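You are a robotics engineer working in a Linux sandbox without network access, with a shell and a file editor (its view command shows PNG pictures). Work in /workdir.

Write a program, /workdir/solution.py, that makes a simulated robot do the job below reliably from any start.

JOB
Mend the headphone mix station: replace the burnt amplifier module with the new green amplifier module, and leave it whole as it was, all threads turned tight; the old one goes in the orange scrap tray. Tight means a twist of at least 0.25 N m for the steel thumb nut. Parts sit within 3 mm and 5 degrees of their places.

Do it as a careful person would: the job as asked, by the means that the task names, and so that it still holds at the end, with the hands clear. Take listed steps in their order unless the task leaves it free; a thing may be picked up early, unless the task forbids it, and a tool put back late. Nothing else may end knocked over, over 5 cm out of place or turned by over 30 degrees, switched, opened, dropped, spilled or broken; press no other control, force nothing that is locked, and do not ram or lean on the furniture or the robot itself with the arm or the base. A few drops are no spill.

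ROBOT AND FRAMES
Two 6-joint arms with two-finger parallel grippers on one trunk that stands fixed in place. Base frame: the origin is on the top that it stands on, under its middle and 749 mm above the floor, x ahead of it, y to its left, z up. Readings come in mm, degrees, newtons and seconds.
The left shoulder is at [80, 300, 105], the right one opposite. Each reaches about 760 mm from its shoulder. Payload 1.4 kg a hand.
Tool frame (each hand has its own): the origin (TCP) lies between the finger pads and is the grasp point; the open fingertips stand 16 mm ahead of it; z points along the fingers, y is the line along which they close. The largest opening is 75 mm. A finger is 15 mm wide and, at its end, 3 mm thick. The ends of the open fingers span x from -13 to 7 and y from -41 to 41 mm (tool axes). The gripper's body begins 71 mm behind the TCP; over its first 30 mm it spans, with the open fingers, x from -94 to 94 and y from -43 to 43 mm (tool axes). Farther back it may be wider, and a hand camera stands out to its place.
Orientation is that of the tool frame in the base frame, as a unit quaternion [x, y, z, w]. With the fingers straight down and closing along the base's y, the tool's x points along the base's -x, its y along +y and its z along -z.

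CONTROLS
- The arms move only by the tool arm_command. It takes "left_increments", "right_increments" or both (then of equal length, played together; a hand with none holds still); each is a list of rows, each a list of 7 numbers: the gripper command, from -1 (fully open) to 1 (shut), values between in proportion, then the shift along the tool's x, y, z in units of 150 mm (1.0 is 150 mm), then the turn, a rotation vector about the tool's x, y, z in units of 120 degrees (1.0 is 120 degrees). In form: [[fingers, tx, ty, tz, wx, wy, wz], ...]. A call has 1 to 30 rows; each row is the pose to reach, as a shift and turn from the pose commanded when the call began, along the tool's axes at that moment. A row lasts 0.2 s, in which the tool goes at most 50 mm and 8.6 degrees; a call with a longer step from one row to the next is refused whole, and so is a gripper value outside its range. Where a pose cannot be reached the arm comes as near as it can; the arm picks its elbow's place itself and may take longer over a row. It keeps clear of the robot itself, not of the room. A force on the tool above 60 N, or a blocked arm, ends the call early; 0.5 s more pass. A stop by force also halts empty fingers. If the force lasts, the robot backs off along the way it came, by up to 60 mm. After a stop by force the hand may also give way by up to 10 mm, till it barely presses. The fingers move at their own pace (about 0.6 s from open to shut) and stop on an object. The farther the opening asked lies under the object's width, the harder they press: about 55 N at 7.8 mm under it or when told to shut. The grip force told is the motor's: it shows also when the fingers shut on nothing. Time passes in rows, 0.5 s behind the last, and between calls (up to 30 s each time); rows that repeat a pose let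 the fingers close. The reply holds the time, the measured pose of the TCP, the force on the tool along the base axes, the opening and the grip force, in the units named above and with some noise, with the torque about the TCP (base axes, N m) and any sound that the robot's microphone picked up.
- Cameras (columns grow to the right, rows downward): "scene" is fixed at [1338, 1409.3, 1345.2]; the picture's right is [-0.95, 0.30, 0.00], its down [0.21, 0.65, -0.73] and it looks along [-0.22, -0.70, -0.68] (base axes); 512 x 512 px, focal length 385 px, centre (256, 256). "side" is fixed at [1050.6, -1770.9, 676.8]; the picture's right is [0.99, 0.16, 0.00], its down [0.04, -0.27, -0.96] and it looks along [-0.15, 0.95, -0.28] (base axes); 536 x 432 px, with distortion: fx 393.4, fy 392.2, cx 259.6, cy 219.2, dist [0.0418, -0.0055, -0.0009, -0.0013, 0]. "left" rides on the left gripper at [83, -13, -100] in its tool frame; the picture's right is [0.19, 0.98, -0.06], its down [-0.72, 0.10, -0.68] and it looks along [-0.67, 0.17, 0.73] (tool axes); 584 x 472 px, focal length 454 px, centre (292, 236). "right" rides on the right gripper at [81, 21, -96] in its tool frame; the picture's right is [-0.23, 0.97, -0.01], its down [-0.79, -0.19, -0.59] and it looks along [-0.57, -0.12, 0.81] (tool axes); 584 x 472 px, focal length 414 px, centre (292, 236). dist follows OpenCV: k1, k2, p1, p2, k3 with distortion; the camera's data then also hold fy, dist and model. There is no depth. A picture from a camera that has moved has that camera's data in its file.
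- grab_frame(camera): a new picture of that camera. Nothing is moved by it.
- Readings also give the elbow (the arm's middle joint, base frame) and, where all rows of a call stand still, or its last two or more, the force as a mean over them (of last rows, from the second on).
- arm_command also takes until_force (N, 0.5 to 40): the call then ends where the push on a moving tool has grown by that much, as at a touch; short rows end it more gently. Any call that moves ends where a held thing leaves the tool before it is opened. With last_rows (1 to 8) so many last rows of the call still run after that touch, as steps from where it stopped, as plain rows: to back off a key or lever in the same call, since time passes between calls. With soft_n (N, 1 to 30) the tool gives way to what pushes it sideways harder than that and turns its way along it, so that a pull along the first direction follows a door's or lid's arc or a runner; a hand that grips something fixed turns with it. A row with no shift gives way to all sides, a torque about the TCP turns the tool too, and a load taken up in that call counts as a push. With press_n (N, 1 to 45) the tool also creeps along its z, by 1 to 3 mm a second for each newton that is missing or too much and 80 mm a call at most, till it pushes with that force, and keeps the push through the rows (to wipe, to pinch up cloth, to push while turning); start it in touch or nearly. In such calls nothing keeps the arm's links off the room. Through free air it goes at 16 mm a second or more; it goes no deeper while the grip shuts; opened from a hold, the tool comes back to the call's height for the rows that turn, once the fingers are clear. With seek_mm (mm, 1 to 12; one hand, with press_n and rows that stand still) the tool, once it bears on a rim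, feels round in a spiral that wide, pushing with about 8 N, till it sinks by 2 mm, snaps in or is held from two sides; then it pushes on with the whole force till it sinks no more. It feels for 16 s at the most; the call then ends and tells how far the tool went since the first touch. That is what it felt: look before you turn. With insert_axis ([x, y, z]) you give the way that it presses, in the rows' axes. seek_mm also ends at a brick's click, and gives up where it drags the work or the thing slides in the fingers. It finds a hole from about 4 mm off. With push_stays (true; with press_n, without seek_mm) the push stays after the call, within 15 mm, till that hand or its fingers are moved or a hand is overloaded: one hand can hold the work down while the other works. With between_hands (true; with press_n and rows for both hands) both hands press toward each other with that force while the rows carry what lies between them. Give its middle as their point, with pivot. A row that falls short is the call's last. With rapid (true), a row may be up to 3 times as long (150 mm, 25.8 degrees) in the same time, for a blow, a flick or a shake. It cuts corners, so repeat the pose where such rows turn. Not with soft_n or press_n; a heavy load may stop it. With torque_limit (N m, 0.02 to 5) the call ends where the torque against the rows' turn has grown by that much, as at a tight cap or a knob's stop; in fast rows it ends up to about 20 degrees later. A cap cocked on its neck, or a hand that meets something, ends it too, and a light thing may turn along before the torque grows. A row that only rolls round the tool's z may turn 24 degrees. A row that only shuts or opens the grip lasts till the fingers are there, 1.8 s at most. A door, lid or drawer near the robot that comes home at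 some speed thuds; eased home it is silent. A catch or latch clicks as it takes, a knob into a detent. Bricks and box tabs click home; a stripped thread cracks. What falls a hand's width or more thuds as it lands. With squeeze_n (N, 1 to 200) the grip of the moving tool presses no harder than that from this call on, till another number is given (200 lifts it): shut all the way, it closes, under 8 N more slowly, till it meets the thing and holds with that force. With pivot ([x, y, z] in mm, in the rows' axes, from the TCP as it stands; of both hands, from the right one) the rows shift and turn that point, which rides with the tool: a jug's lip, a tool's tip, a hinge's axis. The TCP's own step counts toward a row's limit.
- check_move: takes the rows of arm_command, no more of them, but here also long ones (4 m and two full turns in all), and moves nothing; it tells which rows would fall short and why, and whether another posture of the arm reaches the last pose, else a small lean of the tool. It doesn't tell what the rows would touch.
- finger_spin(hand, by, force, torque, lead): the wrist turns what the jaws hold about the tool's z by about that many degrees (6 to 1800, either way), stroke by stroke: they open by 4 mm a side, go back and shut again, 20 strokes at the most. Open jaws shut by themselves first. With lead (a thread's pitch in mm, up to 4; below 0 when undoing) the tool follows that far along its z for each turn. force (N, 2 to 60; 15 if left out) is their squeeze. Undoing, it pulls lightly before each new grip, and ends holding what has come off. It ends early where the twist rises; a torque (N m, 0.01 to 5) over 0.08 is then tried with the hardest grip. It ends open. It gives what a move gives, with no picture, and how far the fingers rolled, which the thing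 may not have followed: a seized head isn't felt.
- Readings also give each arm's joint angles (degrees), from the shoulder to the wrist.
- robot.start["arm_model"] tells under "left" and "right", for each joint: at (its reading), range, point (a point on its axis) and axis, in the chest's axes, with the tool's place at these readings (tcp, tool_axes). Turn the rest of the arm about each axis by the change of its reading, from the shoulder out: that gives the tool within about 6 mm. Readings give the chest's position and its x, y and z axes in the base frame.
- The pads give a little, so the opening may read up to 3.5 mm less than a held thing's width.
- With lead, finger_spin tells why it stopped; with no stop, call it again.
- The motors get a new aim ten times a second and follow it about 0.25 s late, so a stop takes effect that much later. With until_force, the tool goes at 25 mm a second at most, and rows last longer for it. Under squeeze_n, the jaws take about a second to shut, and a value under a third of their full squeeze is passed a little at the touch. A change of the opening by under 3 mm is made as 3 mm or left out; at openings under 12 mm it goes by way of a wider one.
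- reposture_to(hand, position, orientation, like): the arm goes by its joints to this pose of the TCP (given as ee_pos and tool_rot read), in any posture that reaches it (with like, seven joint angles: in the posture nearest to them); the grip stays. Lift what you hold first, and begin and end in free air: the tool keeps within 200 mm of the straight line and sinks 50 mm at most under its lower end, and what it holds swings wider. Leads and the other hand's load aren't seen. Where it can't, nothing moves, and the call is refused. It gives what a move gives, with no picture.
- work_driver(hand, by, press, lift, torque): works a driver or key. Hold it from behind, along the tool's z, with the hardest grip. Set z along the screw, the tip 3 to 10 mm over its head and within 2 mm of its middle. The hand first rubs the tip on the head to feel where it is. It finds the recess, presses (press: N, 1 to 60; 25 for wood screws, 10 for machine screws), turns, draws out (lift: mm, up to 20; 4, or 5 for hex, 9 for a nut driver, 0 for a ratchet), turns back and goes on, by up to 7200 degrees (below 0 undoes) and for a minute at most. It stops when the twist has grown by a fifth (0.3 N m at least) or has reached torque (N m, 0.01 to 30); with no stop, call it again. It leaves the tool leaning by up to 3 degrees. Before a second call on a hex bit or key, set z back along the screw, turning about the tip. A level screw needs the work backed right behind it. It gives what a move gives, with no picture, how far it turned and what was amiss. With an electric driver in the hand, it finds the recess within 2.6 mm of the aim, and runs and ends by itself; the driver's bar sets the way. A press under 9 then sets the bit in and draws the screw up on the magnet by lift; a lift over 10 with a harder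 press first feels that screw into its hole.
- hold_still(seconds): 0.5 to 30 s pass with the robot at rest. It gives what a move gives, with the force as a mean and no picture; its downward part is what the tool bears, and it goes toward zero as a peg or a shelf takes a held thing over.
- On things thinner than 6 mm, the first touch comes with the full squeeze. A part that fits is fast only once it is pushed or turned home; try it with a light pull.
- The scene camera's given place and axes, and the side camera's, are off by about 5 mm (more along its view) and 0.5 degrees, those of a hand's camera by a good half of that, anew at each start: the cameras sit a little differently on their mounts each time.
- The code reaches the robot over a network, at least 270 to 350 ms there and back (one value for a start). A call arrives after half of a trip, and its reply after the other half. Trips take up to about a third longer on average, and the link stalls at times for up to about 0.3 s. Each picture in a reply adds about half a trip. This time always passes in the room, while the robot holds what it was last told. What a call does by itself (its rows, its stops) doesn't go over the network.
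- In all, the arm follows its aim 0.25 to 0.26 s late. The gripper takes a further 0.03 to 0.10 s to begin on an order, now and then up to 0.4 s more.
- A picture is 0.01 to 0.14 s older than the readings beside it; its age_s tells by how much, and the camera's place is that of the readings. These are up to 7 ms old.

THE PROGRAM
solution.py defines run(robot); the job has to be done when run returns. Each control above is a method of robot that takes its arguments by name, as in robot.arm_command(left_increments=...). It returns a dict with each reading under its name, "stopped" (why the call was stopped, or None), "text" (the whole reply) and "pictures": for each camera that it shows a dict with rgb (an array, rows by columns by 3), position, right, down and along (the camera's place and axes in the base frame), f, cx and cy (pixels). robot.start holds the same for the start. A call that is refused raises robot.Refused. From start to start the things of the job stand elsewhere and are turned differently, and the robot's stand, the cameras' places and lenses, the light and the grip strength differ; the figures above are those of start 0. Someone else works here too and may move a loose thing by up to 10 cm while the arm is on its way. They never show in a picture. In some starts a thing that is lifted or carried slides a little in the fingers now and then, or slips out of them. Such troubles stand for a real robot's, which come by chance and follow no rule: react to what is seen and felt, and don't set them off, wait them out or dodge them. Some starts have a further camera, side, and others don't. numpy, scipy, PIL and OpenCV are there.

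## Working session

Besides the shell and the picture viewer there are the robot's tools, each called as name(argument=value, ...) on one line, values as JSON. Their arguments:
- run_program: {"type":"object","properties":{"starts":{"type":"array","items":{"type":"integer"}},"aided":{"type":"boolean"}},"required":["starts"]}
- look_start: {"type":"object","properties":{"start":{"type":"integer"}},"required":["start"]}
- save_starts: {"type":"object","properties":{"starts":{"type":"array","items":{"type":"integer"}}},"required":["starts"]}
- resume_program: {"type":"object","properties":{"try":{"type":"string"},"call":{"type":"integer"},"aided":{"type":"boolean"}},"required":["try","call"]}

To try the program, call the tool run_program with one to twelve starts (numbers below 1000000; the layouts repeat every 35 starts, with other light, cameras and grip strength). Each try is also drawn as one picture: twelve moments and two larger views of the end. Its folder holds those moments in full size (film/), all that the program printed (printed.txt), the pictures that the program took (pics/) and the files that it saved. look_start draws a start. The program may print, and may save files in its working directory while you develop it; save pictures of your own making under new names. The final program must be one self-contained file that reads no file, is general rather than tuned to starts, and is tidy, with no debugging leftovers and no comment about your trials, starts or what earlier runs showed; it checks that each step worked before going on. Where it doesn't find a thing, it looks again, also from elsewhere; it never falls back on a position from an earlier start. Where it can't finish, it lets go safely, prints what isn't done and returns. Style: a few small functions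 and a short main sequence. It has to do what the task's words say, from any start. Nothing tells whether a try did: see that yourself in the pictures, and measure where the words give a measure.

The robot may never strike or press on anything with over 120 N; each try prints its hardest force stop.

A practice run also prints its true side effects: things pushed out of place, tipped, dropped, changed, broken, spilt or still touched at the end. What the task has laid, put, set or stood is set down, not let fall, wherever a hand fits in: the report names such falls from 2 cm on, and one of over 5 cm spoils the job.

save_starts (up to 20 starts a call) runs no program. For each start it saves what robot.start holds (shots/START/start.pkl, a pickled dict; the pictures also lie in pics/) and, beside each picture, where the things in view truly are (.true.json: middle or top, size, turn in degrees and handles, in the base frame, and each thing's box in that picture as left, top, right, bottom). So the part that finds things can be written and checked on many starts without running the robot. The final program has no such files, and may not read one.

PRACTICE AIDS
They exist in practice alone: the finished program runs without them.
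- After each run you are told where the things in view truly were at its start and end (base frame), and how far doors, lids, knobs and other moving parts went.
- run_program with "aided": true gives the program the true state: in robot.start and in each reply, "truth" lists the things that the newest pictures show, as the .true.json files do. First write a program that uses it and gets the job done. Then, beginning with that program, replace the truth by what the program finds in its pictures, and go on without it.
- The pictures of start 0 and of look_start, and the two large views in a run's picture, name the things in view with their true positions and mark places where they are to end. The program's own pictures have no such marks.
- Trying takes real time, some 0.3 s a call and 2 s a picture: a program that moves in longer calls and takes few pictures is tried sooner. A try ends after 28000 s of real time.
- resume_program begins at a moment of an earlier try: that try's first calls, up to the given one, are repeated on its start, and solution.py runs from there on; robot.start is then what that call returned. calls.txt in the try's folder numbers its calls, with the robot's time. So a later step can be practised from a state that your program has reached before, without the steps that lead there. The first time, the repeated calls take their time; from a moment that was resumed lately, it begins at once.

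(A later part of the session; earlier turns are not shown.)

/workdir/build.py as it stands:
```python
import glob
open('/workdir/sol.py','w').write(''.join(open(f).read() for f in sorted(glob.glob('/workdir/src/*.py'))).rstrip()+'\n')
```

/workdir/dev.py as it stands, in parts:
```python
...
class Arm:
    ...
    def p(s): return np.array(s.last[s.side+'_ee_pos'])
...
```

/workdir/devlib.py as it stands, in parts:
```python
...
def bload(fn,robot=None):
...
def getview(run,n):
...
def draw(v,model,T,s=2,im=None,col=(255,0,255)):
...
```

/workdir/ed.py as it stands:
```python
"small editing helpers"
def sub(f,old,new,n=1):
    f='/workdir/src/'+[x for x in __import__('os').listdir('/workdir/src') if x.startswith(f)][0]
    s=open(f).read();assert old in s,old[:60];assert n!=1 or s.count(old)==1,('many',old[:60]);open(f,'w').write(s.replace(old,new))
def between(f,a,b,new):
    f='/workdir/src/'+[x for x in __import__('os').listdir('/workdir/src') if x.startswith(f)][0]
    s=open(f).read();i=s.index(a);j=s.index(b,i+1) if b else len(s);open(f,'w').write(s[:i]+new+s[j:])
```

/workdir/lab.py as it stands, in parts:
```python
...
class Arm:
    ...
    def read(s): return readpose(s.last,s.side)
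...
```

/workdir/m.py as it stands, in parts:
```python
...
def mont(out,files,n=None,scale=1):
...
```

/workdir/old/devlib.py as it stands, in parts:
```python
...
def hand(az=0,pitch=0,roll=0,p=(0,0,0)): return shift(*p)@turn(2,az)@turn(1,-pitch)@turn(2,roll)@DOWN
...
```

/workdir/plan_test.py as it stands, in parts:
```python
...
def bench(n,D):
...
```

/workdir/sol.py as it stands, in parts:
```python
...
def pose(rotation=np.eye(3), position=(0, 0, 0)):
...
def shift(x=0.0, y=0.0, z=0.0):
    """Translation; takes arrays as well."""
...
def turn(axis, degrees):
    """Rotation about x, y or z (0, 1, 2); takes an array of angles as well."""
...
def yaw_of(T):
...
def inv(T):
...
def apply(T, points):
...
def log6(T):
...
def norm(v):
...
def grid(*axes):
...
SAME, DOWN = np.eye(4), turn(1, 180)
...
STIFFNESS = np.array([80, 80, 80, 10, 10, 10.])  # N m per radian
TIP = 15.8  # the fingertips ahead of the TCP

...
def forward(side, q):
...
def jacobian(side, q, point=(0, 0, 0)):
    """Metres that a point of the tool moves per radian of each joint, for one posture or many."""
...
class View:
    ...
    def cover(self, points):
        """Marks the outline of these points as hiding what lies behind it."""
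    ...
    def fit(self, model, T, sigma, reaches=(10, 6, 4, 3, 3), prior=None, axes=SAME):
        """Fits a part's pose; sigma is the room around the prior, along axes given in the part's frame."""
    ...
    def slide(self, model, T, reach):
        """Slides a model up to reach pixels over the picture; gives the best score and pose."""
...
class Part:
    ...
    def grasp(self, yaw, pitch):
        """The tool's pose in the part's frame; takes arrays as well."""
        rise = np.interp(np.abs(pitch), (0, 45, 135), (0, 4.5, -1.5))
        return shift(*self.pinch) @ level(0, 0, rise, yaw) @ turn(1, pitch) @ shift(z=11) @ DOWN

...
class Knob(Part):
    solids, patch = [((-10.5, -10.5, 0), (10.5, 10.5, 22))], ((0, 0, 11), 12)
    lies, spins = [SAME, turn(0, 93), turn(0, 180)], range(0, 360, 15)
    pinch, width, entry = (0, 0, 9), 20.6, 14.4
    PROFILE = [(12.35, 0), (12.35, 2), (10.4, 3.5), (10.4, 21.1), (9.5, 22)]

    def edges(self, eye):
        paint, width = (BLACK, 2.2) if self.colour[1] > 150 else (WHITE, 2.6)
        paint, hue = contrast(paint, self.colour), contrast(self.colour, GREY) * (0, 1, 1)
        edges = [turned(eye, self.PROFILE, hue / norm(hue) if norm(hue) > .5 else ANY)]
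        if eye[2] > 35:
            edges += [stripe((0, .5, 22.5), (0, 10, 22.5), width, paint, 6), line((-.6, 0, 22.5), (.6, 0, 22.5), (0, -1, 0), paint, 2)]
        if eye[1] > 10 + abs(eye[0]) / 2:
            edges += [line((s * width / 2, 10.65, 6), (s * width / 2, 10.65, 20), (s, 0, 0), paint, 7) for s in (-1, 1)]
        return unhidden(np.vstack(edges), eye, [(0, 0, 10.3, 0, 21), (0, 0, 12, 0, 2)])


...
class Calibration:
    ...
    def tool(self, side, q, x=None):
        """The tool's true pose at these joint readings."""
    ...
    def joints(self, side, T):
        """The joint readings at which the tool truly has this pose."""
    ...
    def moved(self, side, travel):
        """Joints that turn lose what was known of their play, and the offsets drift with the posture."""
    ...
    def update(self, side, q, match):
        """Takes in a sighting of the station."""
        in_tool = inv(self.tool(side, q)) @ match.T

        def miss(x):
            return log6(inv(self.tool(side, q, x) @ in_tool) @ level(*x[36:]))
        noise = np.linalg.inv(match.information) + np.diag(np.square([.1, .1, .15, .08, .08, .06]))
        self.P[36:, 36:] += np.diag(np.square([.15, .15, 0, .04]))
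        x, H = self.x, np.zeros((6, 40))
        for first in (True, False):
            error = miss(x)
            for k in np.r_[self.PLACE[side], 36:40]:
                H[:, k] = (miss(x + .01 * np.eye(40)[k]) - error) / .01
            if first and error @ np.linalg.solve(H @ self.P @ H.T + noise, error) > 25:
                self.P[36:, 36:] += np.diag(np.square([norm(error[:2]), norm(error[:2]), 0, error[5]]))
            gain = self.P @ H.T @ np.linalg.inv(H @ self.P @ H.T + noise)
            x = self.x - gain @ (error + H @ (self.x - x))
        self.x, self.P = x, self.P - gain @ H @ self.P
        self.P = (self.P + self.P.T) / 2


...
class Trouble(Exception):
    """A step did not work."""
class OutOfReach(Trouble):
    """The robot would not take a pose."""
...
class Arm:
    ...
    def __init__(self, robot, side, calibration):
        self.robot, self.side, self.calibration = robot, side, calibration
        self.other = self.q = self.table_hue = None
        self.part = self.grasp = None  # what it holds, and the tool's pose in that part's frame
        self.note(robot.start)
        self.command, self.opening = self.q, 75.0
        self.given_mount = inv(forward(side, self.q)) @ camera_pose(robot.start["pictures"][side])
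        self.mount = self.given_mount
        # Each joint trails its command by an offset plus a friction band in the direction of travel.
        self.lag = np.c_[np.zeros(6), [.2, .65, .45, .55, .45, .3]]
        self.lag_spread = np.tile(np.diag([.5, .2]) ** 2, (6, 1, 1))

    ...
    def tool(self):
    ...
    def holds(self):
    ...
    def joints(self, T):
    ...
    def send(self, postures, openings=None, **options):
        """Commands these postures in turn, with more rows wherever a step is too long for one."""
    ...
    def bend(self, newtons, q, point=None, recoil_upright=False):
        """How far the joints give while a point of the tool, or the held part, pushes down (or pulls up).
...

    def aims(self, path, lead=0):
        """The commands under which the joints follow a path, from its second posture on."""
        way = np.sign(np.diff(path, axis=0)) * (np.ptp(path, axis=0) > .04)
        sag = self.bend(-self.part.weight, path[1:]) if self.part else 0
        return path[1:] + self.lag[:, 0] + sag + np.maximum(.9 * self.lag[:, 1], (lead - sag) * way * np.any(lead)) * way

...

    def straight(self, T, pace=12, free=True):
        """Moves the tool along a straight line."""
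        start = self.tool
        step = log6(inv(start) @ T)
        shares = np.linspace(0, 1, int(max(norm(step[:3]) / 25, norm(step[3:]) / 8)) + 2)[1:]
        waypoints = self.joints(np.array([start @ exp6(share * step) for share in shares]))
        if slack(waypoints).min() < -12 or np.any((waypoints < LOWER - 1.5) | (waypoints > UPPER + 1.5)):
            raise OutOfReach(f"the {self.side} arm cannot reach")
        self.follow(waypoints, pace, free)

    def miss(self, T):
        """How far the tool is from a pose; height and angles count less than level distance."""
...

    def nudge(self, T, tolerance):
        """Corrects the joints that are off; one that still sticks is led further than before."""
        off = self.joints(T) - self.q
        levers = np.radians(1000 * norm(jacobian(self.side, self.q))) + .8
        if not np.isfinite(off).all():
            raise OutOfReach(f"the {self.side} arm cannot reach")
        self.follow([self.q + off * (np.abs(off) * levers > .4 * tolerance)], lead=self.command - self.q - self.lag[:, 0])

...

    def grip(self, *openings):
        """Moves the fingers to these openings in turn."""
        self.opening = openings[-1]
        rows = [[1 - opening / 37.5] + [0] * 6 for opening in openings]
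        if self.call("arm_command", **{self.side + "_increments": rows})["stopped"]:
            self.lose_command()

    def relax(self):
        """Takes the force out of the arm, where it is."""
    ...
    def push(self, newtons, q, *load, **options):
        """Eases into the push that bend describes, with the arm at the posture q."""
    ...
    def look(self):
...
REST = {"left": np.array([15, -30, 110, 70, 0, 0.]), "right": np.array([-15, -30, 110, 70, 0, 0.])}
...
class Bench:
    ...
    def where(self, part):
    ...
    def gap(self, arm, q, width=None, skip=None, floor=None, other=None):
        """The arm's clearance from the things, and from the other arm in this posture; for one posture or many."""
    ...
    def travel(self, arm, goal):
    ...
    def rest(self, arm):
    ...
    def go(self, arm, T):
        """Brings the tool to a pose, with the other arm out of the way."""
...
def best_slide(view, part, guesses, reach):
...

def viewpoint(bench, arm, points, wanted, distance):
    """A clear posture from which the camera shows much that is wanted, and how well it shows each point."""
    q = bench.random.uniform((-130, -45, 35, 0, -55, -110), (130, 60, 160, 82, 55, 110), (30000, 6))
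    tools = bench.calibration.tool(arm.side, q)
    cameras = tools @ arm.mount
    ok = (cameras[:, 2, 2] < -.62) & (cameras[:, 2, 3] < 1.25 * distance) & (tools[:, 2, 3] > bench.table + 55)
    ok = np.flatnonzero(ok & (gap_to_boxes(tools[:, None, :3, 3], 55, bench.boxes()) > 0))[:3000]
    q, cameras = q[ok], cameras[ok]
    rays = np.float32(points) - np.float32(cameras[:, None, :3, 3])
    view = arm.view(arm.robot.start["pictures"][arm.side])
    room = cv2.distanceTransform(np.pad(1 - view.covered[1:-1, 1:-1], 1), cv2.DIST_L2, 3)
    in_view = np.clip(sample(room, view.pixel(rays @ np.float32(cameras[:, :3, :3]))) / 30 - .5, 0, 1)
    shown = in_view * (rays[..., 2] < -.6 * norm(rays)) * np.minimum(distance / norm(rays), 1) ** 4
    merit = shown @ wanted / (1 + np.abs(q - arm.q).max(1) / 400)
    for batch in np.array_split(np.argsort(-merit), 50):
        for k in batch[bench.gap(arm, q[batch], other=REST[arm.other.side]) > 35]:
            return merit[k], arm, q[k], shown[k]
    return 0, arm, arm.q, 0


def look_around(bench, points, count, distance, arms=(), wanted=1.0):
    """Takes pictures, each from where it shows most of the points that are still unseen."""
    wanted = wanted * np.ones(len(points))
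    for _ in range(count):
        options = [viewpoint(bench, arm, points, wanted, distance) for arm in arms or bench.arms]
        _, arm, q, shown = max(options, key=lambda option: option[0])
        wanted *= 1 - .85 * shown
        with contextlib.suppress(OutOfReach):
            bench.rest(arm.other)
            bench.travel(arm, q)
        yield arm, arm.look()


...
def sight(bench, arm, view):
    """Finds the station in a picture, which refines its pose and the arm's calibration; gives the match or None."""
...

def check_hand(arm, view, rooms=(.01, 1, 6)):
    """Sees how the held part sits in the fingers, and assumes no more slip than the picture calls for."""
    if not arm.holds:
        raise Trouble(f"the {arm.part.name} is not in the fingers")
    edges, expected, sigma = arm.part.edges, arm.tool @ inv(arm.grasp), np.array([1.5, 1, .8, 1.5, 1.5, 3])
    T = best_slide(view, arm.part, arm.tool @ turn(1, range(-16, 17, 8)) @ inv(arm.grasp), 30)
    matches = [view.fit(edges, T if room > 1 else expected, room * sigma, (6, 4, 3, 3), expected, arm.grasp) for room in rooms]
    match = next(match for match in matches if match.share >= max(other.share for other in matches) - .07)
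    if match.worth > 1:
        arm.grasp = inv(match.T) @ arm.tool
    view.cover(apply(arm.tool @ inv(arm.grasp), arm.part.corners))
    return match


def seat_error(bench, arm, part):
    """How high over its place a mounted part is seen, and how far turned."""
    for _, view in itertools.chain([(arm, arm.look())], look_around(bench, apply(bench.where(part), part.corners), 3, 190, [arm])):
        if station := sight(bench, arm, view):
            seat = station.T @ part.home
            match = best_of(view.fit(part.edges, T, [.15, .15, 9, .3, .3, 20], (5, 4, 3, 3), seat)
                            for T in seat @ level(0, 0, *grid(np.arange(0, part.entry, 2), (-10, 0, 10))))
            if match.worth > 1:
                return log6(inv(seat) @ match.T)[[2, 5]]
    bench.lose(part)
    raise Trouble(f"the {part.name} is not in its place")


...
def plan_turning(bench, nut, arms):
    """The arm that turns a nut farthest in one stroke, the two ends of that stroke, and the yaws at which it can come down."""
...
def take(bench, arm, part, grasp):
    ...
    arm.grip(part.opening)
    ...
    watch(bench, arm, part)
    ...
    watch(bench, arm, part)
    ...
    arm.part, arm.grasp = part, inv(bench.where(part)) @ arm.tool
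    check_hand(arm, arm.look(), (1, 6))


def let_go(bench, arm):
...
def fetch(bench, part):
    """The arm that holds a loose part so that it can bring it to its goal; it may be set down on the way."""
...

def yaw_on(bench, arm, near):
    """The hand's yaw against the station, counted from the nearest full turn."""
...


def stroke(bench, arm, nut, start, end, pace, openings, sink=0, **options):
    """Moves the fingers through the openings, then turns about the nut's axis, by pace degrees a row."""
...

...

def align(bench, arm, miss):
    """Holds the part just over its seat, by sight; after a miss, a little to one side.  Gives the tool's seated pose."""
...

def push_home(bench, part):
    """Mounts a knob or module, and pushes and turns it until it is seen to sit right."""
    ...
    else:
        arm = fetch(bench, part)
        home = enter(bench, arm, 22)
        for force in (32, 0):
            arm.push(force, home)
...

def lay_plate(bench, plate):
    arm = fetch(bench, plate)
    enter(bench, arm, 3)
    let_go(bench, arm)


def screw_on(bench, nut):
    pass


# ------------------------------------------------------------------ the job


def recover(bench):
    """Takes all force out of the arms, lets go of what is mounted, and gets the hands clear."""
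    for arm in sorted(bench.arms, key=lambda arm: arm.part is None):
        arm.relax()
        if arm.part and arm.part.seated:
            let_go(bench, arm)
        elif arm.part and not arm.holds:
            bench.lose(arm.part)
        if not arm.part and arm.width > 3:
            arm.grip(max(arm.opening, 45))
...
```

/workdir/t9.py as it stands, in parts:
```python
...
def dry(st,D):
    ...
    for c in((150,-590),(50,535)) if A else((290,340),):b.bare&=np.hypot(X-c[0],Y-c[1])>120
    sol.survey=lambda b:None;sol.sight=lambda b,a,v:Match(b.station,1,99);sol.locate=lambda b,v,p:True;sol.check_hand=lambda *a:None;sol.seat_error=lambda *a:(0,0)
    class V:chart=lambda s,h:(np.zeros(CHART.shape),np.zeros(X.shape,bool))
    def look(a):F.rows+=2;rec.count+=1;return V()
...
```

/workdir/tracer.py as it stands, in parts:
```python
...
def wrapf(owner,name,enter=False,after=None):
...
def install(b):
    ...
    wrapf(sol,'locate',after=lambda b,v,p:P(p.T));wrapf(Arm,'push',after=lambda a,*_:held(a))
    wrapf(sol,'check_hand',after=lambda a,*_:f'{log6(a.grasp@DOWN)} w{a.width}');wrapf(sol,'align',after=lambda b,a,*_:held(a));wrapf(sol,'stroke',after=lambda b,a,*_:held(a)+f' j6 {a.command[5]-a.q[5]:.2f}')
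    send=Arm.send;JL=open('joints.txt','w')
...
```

View /workdir/v/m1.png

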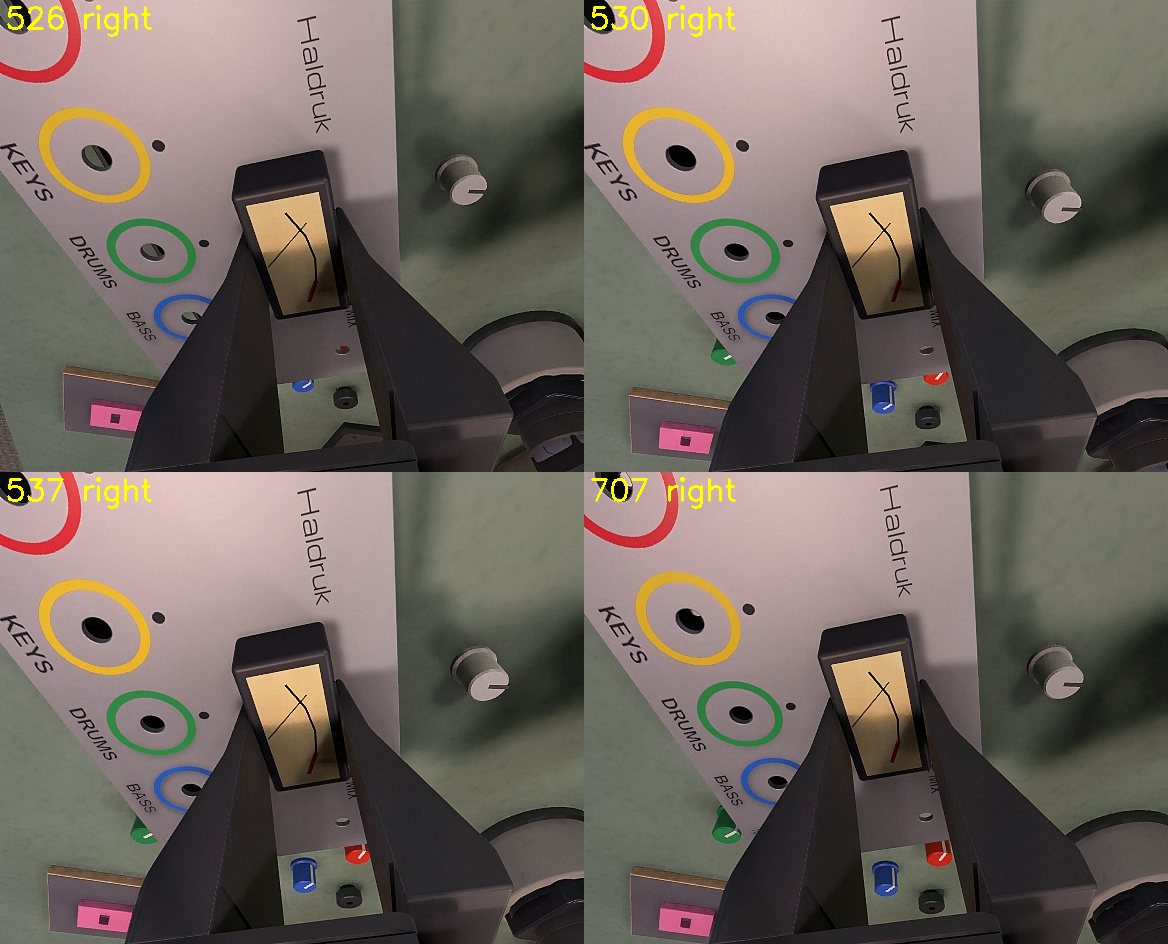

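```bash
cd /workdir && python - <<'E'
from devlib import *
from m import mont
b=bload('runs/039_start2/ckfail.pkl');p=b.new;ims=[]
for n in (479,482,489,499):
    v=getview('runs/039_start2',n);exp=v.tool@inv(v.grasp);sigma=np.array([1.5, 1, .8, 1.5, 1.5, 3])
    res=[]
    for z in (-6,0,6,12):
      for a in range(-16,17,8):
        s,T=v.slide(p.edges,v.tool@shift(z=z)@turn(1,a)@inv(v.grasp),30)
        m=v.fit(p.edges,T,[9,1,9,1.5,12,1.5],(6,4,3,3),exp,v.grasp);res.append((m.share,s,z,a,m))
    res.sort(key=lambda r:-r[0])
    for r in res[:4]+sorted(res,key=lambda r:-int(r[1]))[:2]:print(n,'%.2f'%r[0],*r[1:4],log6(inv(v.tool)@r[4].T@v.grasp))
    ims.append(draw(v,p.edges,res[0][4].T,3)[350:900,650:1100])
mont('v/m1.png',ims,4,.8)
E
```

```text
479 0.90 2276 12 8 [ 0.07 -0.03 -0.18 -0.23 -0.03 -0.01]
479 0.89 2034 -6 8 [ 0.07 -0.03 -0.17 -0.18 -0.07  0.06]
479 0.89 2412 0 8 [ 0.08 -0.03 -0.18 -0.19 -0.09 -0.  ]
479 0.89 2728 6 0 [ 0.13 -0.02 -0.21 -0.16 -0.24  0.  ]
479 0.88 2841 0 0 [ 0.13 -0.02 -0.21 -0.14 -0.24  0.02]
479 0.89 2728 6 0 [ 0.13 -0.02 -0.21 -0.16 -0.24  0.  ]
482 0.83 1972 0 -16 [  4.13  -0.04  11.73   0.93 -10.6   -0.53]
482 0.83 2740 6 -16 [  4.23  -0.06  11.63   0.89 -10.77  -0.49]
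482 0.83 2459 6 -8 [  4.11  -0.03  11.76   0.98 -10.55  -0.51]
482 0.83 2659 12 -16 [  4.08  -0.03  11.8    0.94 -10.51  -0.55]
482 0.83 2740 6 -16 [  4.23  -0.06  11.63   0.89 -10.77  -0.49]
482 0.83 2659 12 -16 [  4.08  -0.03  11.8    0.94 -10.51  -0.55]
489 0.89 2679 12 -16 [  4.1    0.01  11.71   1.24 -10.33  -0.31]
489 0.88 2512 6 -8 [  4.15  -0.01  11.65   1.19 -10.42  -0.33]
489 0.88 2620 12 -8 [  4.12   0.01  11.69   1.26 -10.37  -0.3 ]
489 0.87 2285 12 0 [  4.16  -0.04  11.64   1.09 -10.4   -0.4 ]
489 0.85 2788 6 -16 [  4.22  -0.05  11.57   1.06 -10.52  -0.41]
489 0.89 2679 12 -16 [  4.1    0.01  11.71   1.24 -10.33  -0.31]
499 0.92 2609 12 -8 [  4.06   0.05  11.57   0.37 -10.56  -0.19]
499 0.92 2230 12 0 [  4.06   0.05  11.56   0.39 -10.56  -0.18]
499 0.91 2081 0 -16 [  4.01   0.07  11.62   0.48 -10.49  -0.07]
499 0.91 2860 6 -16 [  4.01   0.07  11.62   0.48 -10.49  -0.07]
499 0.91 2860 6 -16 [  4.01   0.07  11.62   0.48 -10.49  -0.07]
499 0.92 2609 12 -8 [  4.06   0.05  11.57   0.37 -10.56  -0.19]
```

View /workdir/v/m1.png

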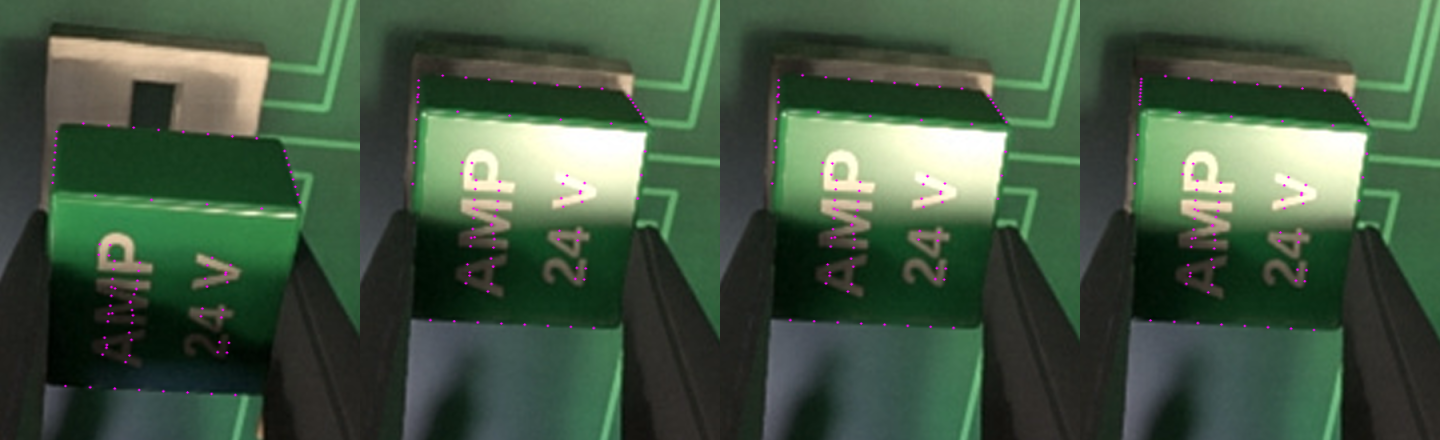

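```bash
cd /workdir && cp -r src old/src_ctx5 && python - <<'E'
from ed import *
# calibration
sub('d','''        in_tool = inv(self.tool(side, q)) @ match.T
''','''        in_tool = inv(self.tool(side, q)) @ match.T
        self.moved(side, np.full(6, .3))
''')
# arm
sub('e','''        self.command, self.opening = self.q, 75.0
''','''        self.command, self.opening, self.stuck = self.q, 75.0, False
''')
between('e','    def aims(self','    def straight(self','''    def sag(self, q):
        """How far the command has to lie off a posture in which the arm rests with what it holds."""
        return self.lag[:, 0] + (self.bend(-self.part.weight, q) if self.part else 0)

    def aims(self, path, lead=0):
        """The commands under which the joints follow a path, from its second posture on."""
        way = np.sign(np.diff(path, axis=0)) * (np.ptp(path, axis=0) > .04)
        return path[1:] + self.sag(path[1:]) + np.maximum(.9 * self.lag[:, 1], lead * way) * way

    def follow(self, waypoints, pace=35, free=True, lead=0):
        """Moves through joint waypoints at about pace mm a row, slowing at sharp corners and at the end."""
        points = np.array([self.q, *waypoints])
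        steps = np.array([log6(inv(a) @ b) * (1, 1, 1, 5, 5, 5) for a, b in itertools.pairwise(forward(self.side, points))])
        distance = np.cumsum(np.r_[0, np.maximum(norm(steps.reshape(-1, 2, 3)).max(1), 1e-6)])
        legs = np.diff(points, axis=0) / (norm(np.diff(points, axis=0))[:, None] + 1e-9)
        stops = np.r_[0, distance[1:-1][(legs[1:] * legs[:-1]).sum(1) < .85], distance[-1]]
        marks = [0]
        for a, b in itertools.pairwise(stops):
            t = np.linspace(0, 1, int(1.3 * (b - a) / pace) + 3)[1:]
            marks += list(a + (t + t * t * (3 - 2 * t)) / 2 * (b - a))
        path = np.array([np.interp(marks, distance, c) for c in points.T]).T
        reply = self.send(self.aims(path, lead))
        if reply["stopped"]:
            raise Trouble(f"the {self.side} arm was stopped: {reply['stopped']}")
        self.stuck = np.abs(self.q - points[0]) < .15
        if free:
            self.learn_lag(np.diff(points, axis=0), self.q - points[0])

    def learn_lag(self, legs, moved):
        """Learns from how far each joint has stopped behind its command."""
        self.lag_spread[:, 0, 0] += 2e-4 * np.abs(legs).sum(0).max() + 1e-3
        self.lag_spread[:, 1, 1] += 2e-4
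        way = np.sign(np.where(self.stuck | (len(legs) > 1), legs[-1] * (np.abs(legs[-1]) > .04), moved))
        for k in np.flatnonzero(way):
            h, P = np.array([1, way[k]]), self.lag_spread[k]
            surprise = (self.command - self.q - self.sag(self.q))[k] - way[k] * self.lag[k, 1]
            if not self.stuck[k] or surprise * way[k] > 0:
                gain = P @ h / (h @ P @ h + .14 ** 2)
                self.lag[k] += gain * surprise
                self.lag_spread[k] = P - np.outer(gain, h @ P)
        self.lag[:, 1] = self.lag[:, 1].clip(.05, 2.5)

''')
between('e','    def nudge(self','    def grip(self','''    def nudge(self, off, tolerance):
        """Turns the joints that are off by more than matters, if any; one that has stuck is led further than before."""
        if not np.isfinite(off).all():
            raise OutOfReach(f"the {self.side} arm cannot reach")
        off = off * (np.abs(off) * np.maximum(np.radians(1000 * norm(jacobian(self.side, self.q))), 1) > tolerance)
        if off.any():
            self.follow([self.q + off], lead=self.stuck * (self.command - self.q - self.sag(self.q)))
        return off.any()

    def settle(self, T, tolerance):
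        for _ in range(5):
            if self.miss(T) > tolerance:
                self.nudge(self.joints(T) - self.q, .35 * tolerance)

    def dip(self, depth):
        """The turn of the shoulder alone that lowers the tool this far."""
        return np.eye(6)[1] * np.degrees(-depth / 1000 / jacobian(self.side, self.q)[1, 2])

    def trim(self, T, tolerance):
        """Corrects the wrist, if need be, so that a dip brings the held part to a pose."""
        held = self.tool @ inv(self.grasp)
        J = jacobian(self.side, self.q, inv(self.grasp)[:3, 3])[[1, 3, 4]]
        _, pitch, swing = np.degrees(np.linalg.solve(1000 * J.T, (T - held)[:3, 3]))
        return self.nudge(np.array([0, 0, 0, pitch, swing, yaw_of(inv(self.tool) @ T @ self.grasp)]), tolerance)

''')
# seeing
sub('g','def viewpoint(bench, arm, points, wanted, distance):\n    """A clear posture from which the camera shows much that is wanted, and how well it shows each point."""',
'def viewpoint(bench, arm, points, wanted, distance, others):\n    """A posture, clear of the other arm\'s, from which the camera shows much that is wanted, and how well it shows each point."""')
sub('g','''        for k in batch[bench.gap(arm, q[batch], other=REST[arm.other.side]) > 35]:''','''        for k in batch[np.min([bench.gap(arm, q[batch], other=other) for other in others], 0) > 35]:''')
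sub('g','viewpoint(bench, arm, points, wanted, distance) for','viewpoint(bench, arm, points, wanted, distance, [REST[arm.other.side]]) for')
between('g','def check_hand','def seat_error','''def check_hand(arm, view, fresh=False):
    """Sees how the held part sits in the fingers, and assumes no more slip than the picture calls for."""
    if not arm.holds:
        raise Trouble(f"the {arm.part.name} is not in the fingers")
    expected, (depths, angles) = arm.tool @ inv(arm.grasp), grid((-6, 0, 6, 12), range(-16, 17, 8))
    slid = best_slide(view, arm.part, arm.tool @ shift(z=depths) @ turn(1, angles) @ inv(arm.grasp), 30)
    options = [(expected, [.01] * 6), (expected, [1.5, 1, .8, 1.5, 1.5, 3]), (slid, [9, 3, 9, 6, 12, 18])][fresh:]
    matches = [view.fit(arm.part.edges, T, sigma, (6, 4, 3, 3), expected, arm.grasp) for T, sigma in options]
    match = next(match for match in matches if match.share >= max(other.share for other in matches) - .07)
    if match.worth > 1:
        arm.grasp = inv(match.T) @ arm.tool
    view.cover(apply(arm.tool @ inv(arm.grasp), arm.part.corners))
    return match


''')
sub('i','check_hand(arm, arm.look(), (1, 6))','check_hand(arm, arm.look(), fresh=True)',2)
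sub('c','pinch, width, entry = (0, 0, 9), 20.6, 14.4','pinch, width, entry = (0, 0, 10.5), 20.6, 14.4')
between('i','def yaw_on','def stroke','')
between('i','def align','def push_home','''def seat_in_view(bench, arm):
    """Where the seat of the held part lies, by the camera on the same hand."""
    check_hand(arm, view := arm.look())
    if not sight(bench, arm, view):
        raise Trouble("the station is not where it was")
    return bench.station @ arm.part.home


def post_watcher(bench, arm):
    """Puts the other camera where it sees the case, which the held faceplate will hide; gives what to use for seat_in_view."""
    watcher, points = arm.other, apply(bench.station, grid(range(-110, 111, 55), (-65, 0, 65), (0, 25)).T)
    way = np.linspace(arm.q, arm.joints(bench.station @ shift(z=30) @ arm.grasp), 4)
    bench.travel(watcher, viewpoint(bench, watcher, points, np.ones(len(points)), 260, way)[2])
    watcher.relax()
    if not sight(bench, watcher, watcher.look()):
        raise Trouble("the station is not where it was")
    camera = watcher.tool @ watcher.mount

    def seat_from_aside(bench, arm):
        check_hand(arm, arm.look())
        view, held = watcher.look(), bench.where(arm.part)
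        view.camera = camera
        match = view.fit(arm.part.edges, view.slide(arm.part.edges, held, 21)[1], [3, 3, 3, 1, 1, 1], prior=held)
        return held @ inv(match.T) @ bench.station if match.count > 60 else bench.station
    return seat_from_aside


def touch_down(bench, arm, misses, seat_seen=seat_in_view):
    """Lowers the held part onto its seat by sight, after misses a little to one side; gives how far it has left to go."""
    part = arm.part
    aside = part.play * np.sqrt(max(misses - 1, 0)) * np.array([np.cos(2.4 * misses), np.sin(2.4 * misses)])
    for k in range(16):
        seat = seat_seen(bench, arm) @ shift(*aside)
        if norm(apply(arm.grasp, PAD) - part.pinch) > 7.5:
            raise Trouble(f"the {part.name} has slid in the fingers")
        touch = seat @ shift(z=part.entry)
        over = bench.calibration.tool(arm.side, arm.joints(touch @ arm.grasp) - arm.dip(6))
        if arm.miss(over) > 1.8:
            arm.straight(over, 8)
            arm.settle(over, 1.3)
        elif not arm.trim(touch, part.play * (.25 + .03 * k)):
            break
    arm.follow([arm.q + arm.dip((bench.where(part) - touch)[2, 3] + 5)], 3, free=False)
    return seat


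def enter(bench, arm, newtons, *seat_seen):
    """Lowers the held part onto its seat and pushes, until it goes in; gives the arm's posture there."""
    part = arm.part
    bench.travel(arm, arm.joints(bench.station @ part.home @ shift(z=part.hover) @ arm.grasp))
    for misses in range(8):
        seat = touch_down(bench, arm, misses, *seat_seen)
        home = arm.joints(shift(z=(seat - bench.where(part))[2, 3]) @ arm.tool)
        for force in (newtons, 0):
            arm.push(force, home)
        if arm.holds and (bench.where(part) - seat)[2, 3] < 2 + part.entry / 5:
            part.seated, part.rise = True, 0
            return home
        arm.straight(seat @ shift(z=part.entry + 14) @ arm.grasp, free=False)
    raise Trouble(f"the {part.name} does not go in")


''')
sub('i','''        arm = fetch(bench, part)
        home = enter''','''        arm = fetch(bench, part)
        bench.rest(arm.other)
        home = enter''')
between('i','def lay_plate',None,'''def lay_plate(bench, plate):
    arm = fetch(bench, plate)
    enter(bench, arm, 1, post_watcher(bench, arm))
    let_go(bench, arm)


def start_thread(bench, nut):
    """Sets a nut on its stud and turns it until the thread holds; gives the arm and the ends of its stroke."""
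    arm, low, high, entries = plan_turning(bench, nut, [fetch(bench, nut)])
    yaw = entries[-1]
    arm.grasp = turn(2, yaw - yaw_of(arm.grasp @ DOWN)) @ arm.grasp
    bench.go(arm, bench.station @ nut.home @ shift(z=nut.hover) @ arm.grasp)
    for misses in range(6):
        touch_down(bench, arm, misses)
        return arm, low, high, yaw


def screw_on(bench, nut):
    pass


''')
sub('c','@ turn(1, pitch) @ shift(z=11) @ DOWN','@ turn(1, pitch) @ shift(*PAD) @ DOWN')
sub('a','TIP = 15.8  # the fingertips ahead of the TCP','TIP, PAD = 15.8, (0, 0, 11)  # the fingertips and the middle of a grip, ahead of the TCP')
s=open('tracer.py').read()
s=s.replace("wrapf(sol,'align',after=lambda b,a,*_:held(a))","wrapf(sol,'touch_down',after=lambda b,a,*_:held(a));wrapf(Arm,'trim',after=lambda a,T,*_:f'{log6(inv(T)@a.tool@inv(a.grasp))}');wrapf(sol,'post_watcher',True)")
open('tracer.py','w').write(s)
E
python build.py && cat > solution.py <<'E'
import sys;sys.path.insert(0,'/workdir')
from devrun import *
def run(robot):
    b=go(robot,'/workdir/runs/039_start3/ck10.pkl',first=10,last=15,tries=False,only=(10,11,14,15))
E
python -c "import solution" && python -m pyflakes sol.py; grep -n "== 10" -A1 runs/039_start3/log.txt
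```

```text
342:== 10 plug in the new module
343-434 t950 > push_home  new module
python3.13: No module named pyflakes
```

```bash
cd /workdir && sed -i 's/sol.check_hand=lambda \*a:None/sol.check_hand=lambda *a,**k:None/; s/    class V:chart=lambda s,h:(np.zeros(CHART.shape),np.zeros(X.shape,bool))/    class V:chart=lambda s,h:(np.zeros(CHART.shape),np.zeros(X.shape,bool));fit=lambda s,e,T,*a,**k:Match(T,1,99);slide=lambda s,e,T,r:(0,T)/' t9.py && export OMP_NUM_THREADS=1 OPENBLAS_NUM_THREADS=1; python t9.py 3
```

```text
3 0 50 46 50 49 49 118 119 28 49 49 63 0 0 41 35 32 34 36 total 848 cpu 38
```

resume_program(try="039_start3", call=434)

```text
start 3: the program ran to its end; ended at 1209 s after 172 calls; force stops 0; side effects: none; picture: runs/042_start3/film.png
truly, at the start (base frame, mm): mix station case middle [295.0, -134.0, 23.0], turned 121.0 degrees; mix station faceplate middle [295.0, -134.0, 45.0], turned 121.0 degrees; green amplifier module middle [396.0, 252.0, 15.0], turned -133.0 degrees; steel thumb nut middle [310.0, -225.0, 44.0], turned 121.0 degrees; steel thumb nut middle [221.0, -78.0, 44.0], turned 121.0 degrees; red level knob middle [366.0, -189.0, 49.0], turned 121.0 degrees; yellow level knob middle [344.0, -153.0, 49.0], turned 121.0 degrees; green level knob middle [322.0, -117.0, 49.0], turned 121.0 degrees; blue level knob middle [300.0, -81.0, 49.0], turned 121.0 degrees; white level knob middle [278.0, -45.0, 49.0], turned 121.0 degrees; orange scrap tray top [256.0, 215.0, 7.0], turned 105.0 degrees; grey spares board middle [305.0, 215.0, 2.0], turned 86.0 degrees; orange scrap tray middle [256.0, 215.0, 14.0], turned 105.0 degrees; blue album cassette middle [277.0, -209.0, -269.0], turned 178.0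 degrees; black stylus scale middle [326.0, 219.0, -293.0], turned 95.0 degrees; pink polishing cloth middle [101.0, -588.0, 12.0], its own corners [[109.0, -700.0, -5.0], [93.0, -606.0, -6.0], [12.0, -528.0, -6.0], [199.0, -575.0, -6.0]], 32% lying open
truly, at the end (base frame, mm): mix station case middle [293.0, -134.0, 23.0], turned 119.0 degrees; mix station faceplate middle [292.0, -134.0, 45.0], turned 119.0 degrees; green amplifier module middle [272.0, -146.0, 19.0], turned 120.0 degrees; steel thumb nut middle [271.0, 94.0, 1.0], turned -38.0 degrees; steel thumb nut middle [130.0, 118.0, 1.0], turned -40.0 degrees; red level knob middle [362.0, -192.0, 49.0], turned 118.0 degrees; yellow level knob middle [341.0, -155.0, 49.0], turned 119.0 degrees; green level knob middle [329.0, 40.0, 5.0], turned 142.0 degrees; blue level knob middle [188.0, 85.0, 5.0], turned 159.0 degrees; white level knob middle [164.0, -150.0, 5.0], turned 104.0 degrees; burnt amplifier module middle [256.0, 216.0, 19.0], turned 136.0 degrees; orange scrap tray top [257.0, 215.0, 7.0], turned 105.0 degrees; orange scrap tray middle [257.0, 215.0, 14.0], turned 105.0 degrees; grey spares board middle [305.0, 215.0, 2.0], turned 86.0 degrees; yellow kids t-shirt middle [48.0, 534.0, 25.0], its own corners (two of the hem, then the upper outer ends) [[128.0, 538.0, -5.0], [55.0, 530.0, -5.0], [1.0, 634.0, -5.0], [102.0, 457.0, -5.0]], the middle of its top edge [-35.0, 558.0, -2.0], 20% lying open; blue album cassette middle [277.0, -209.0, -269.0], turned 178.0 degrees
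```

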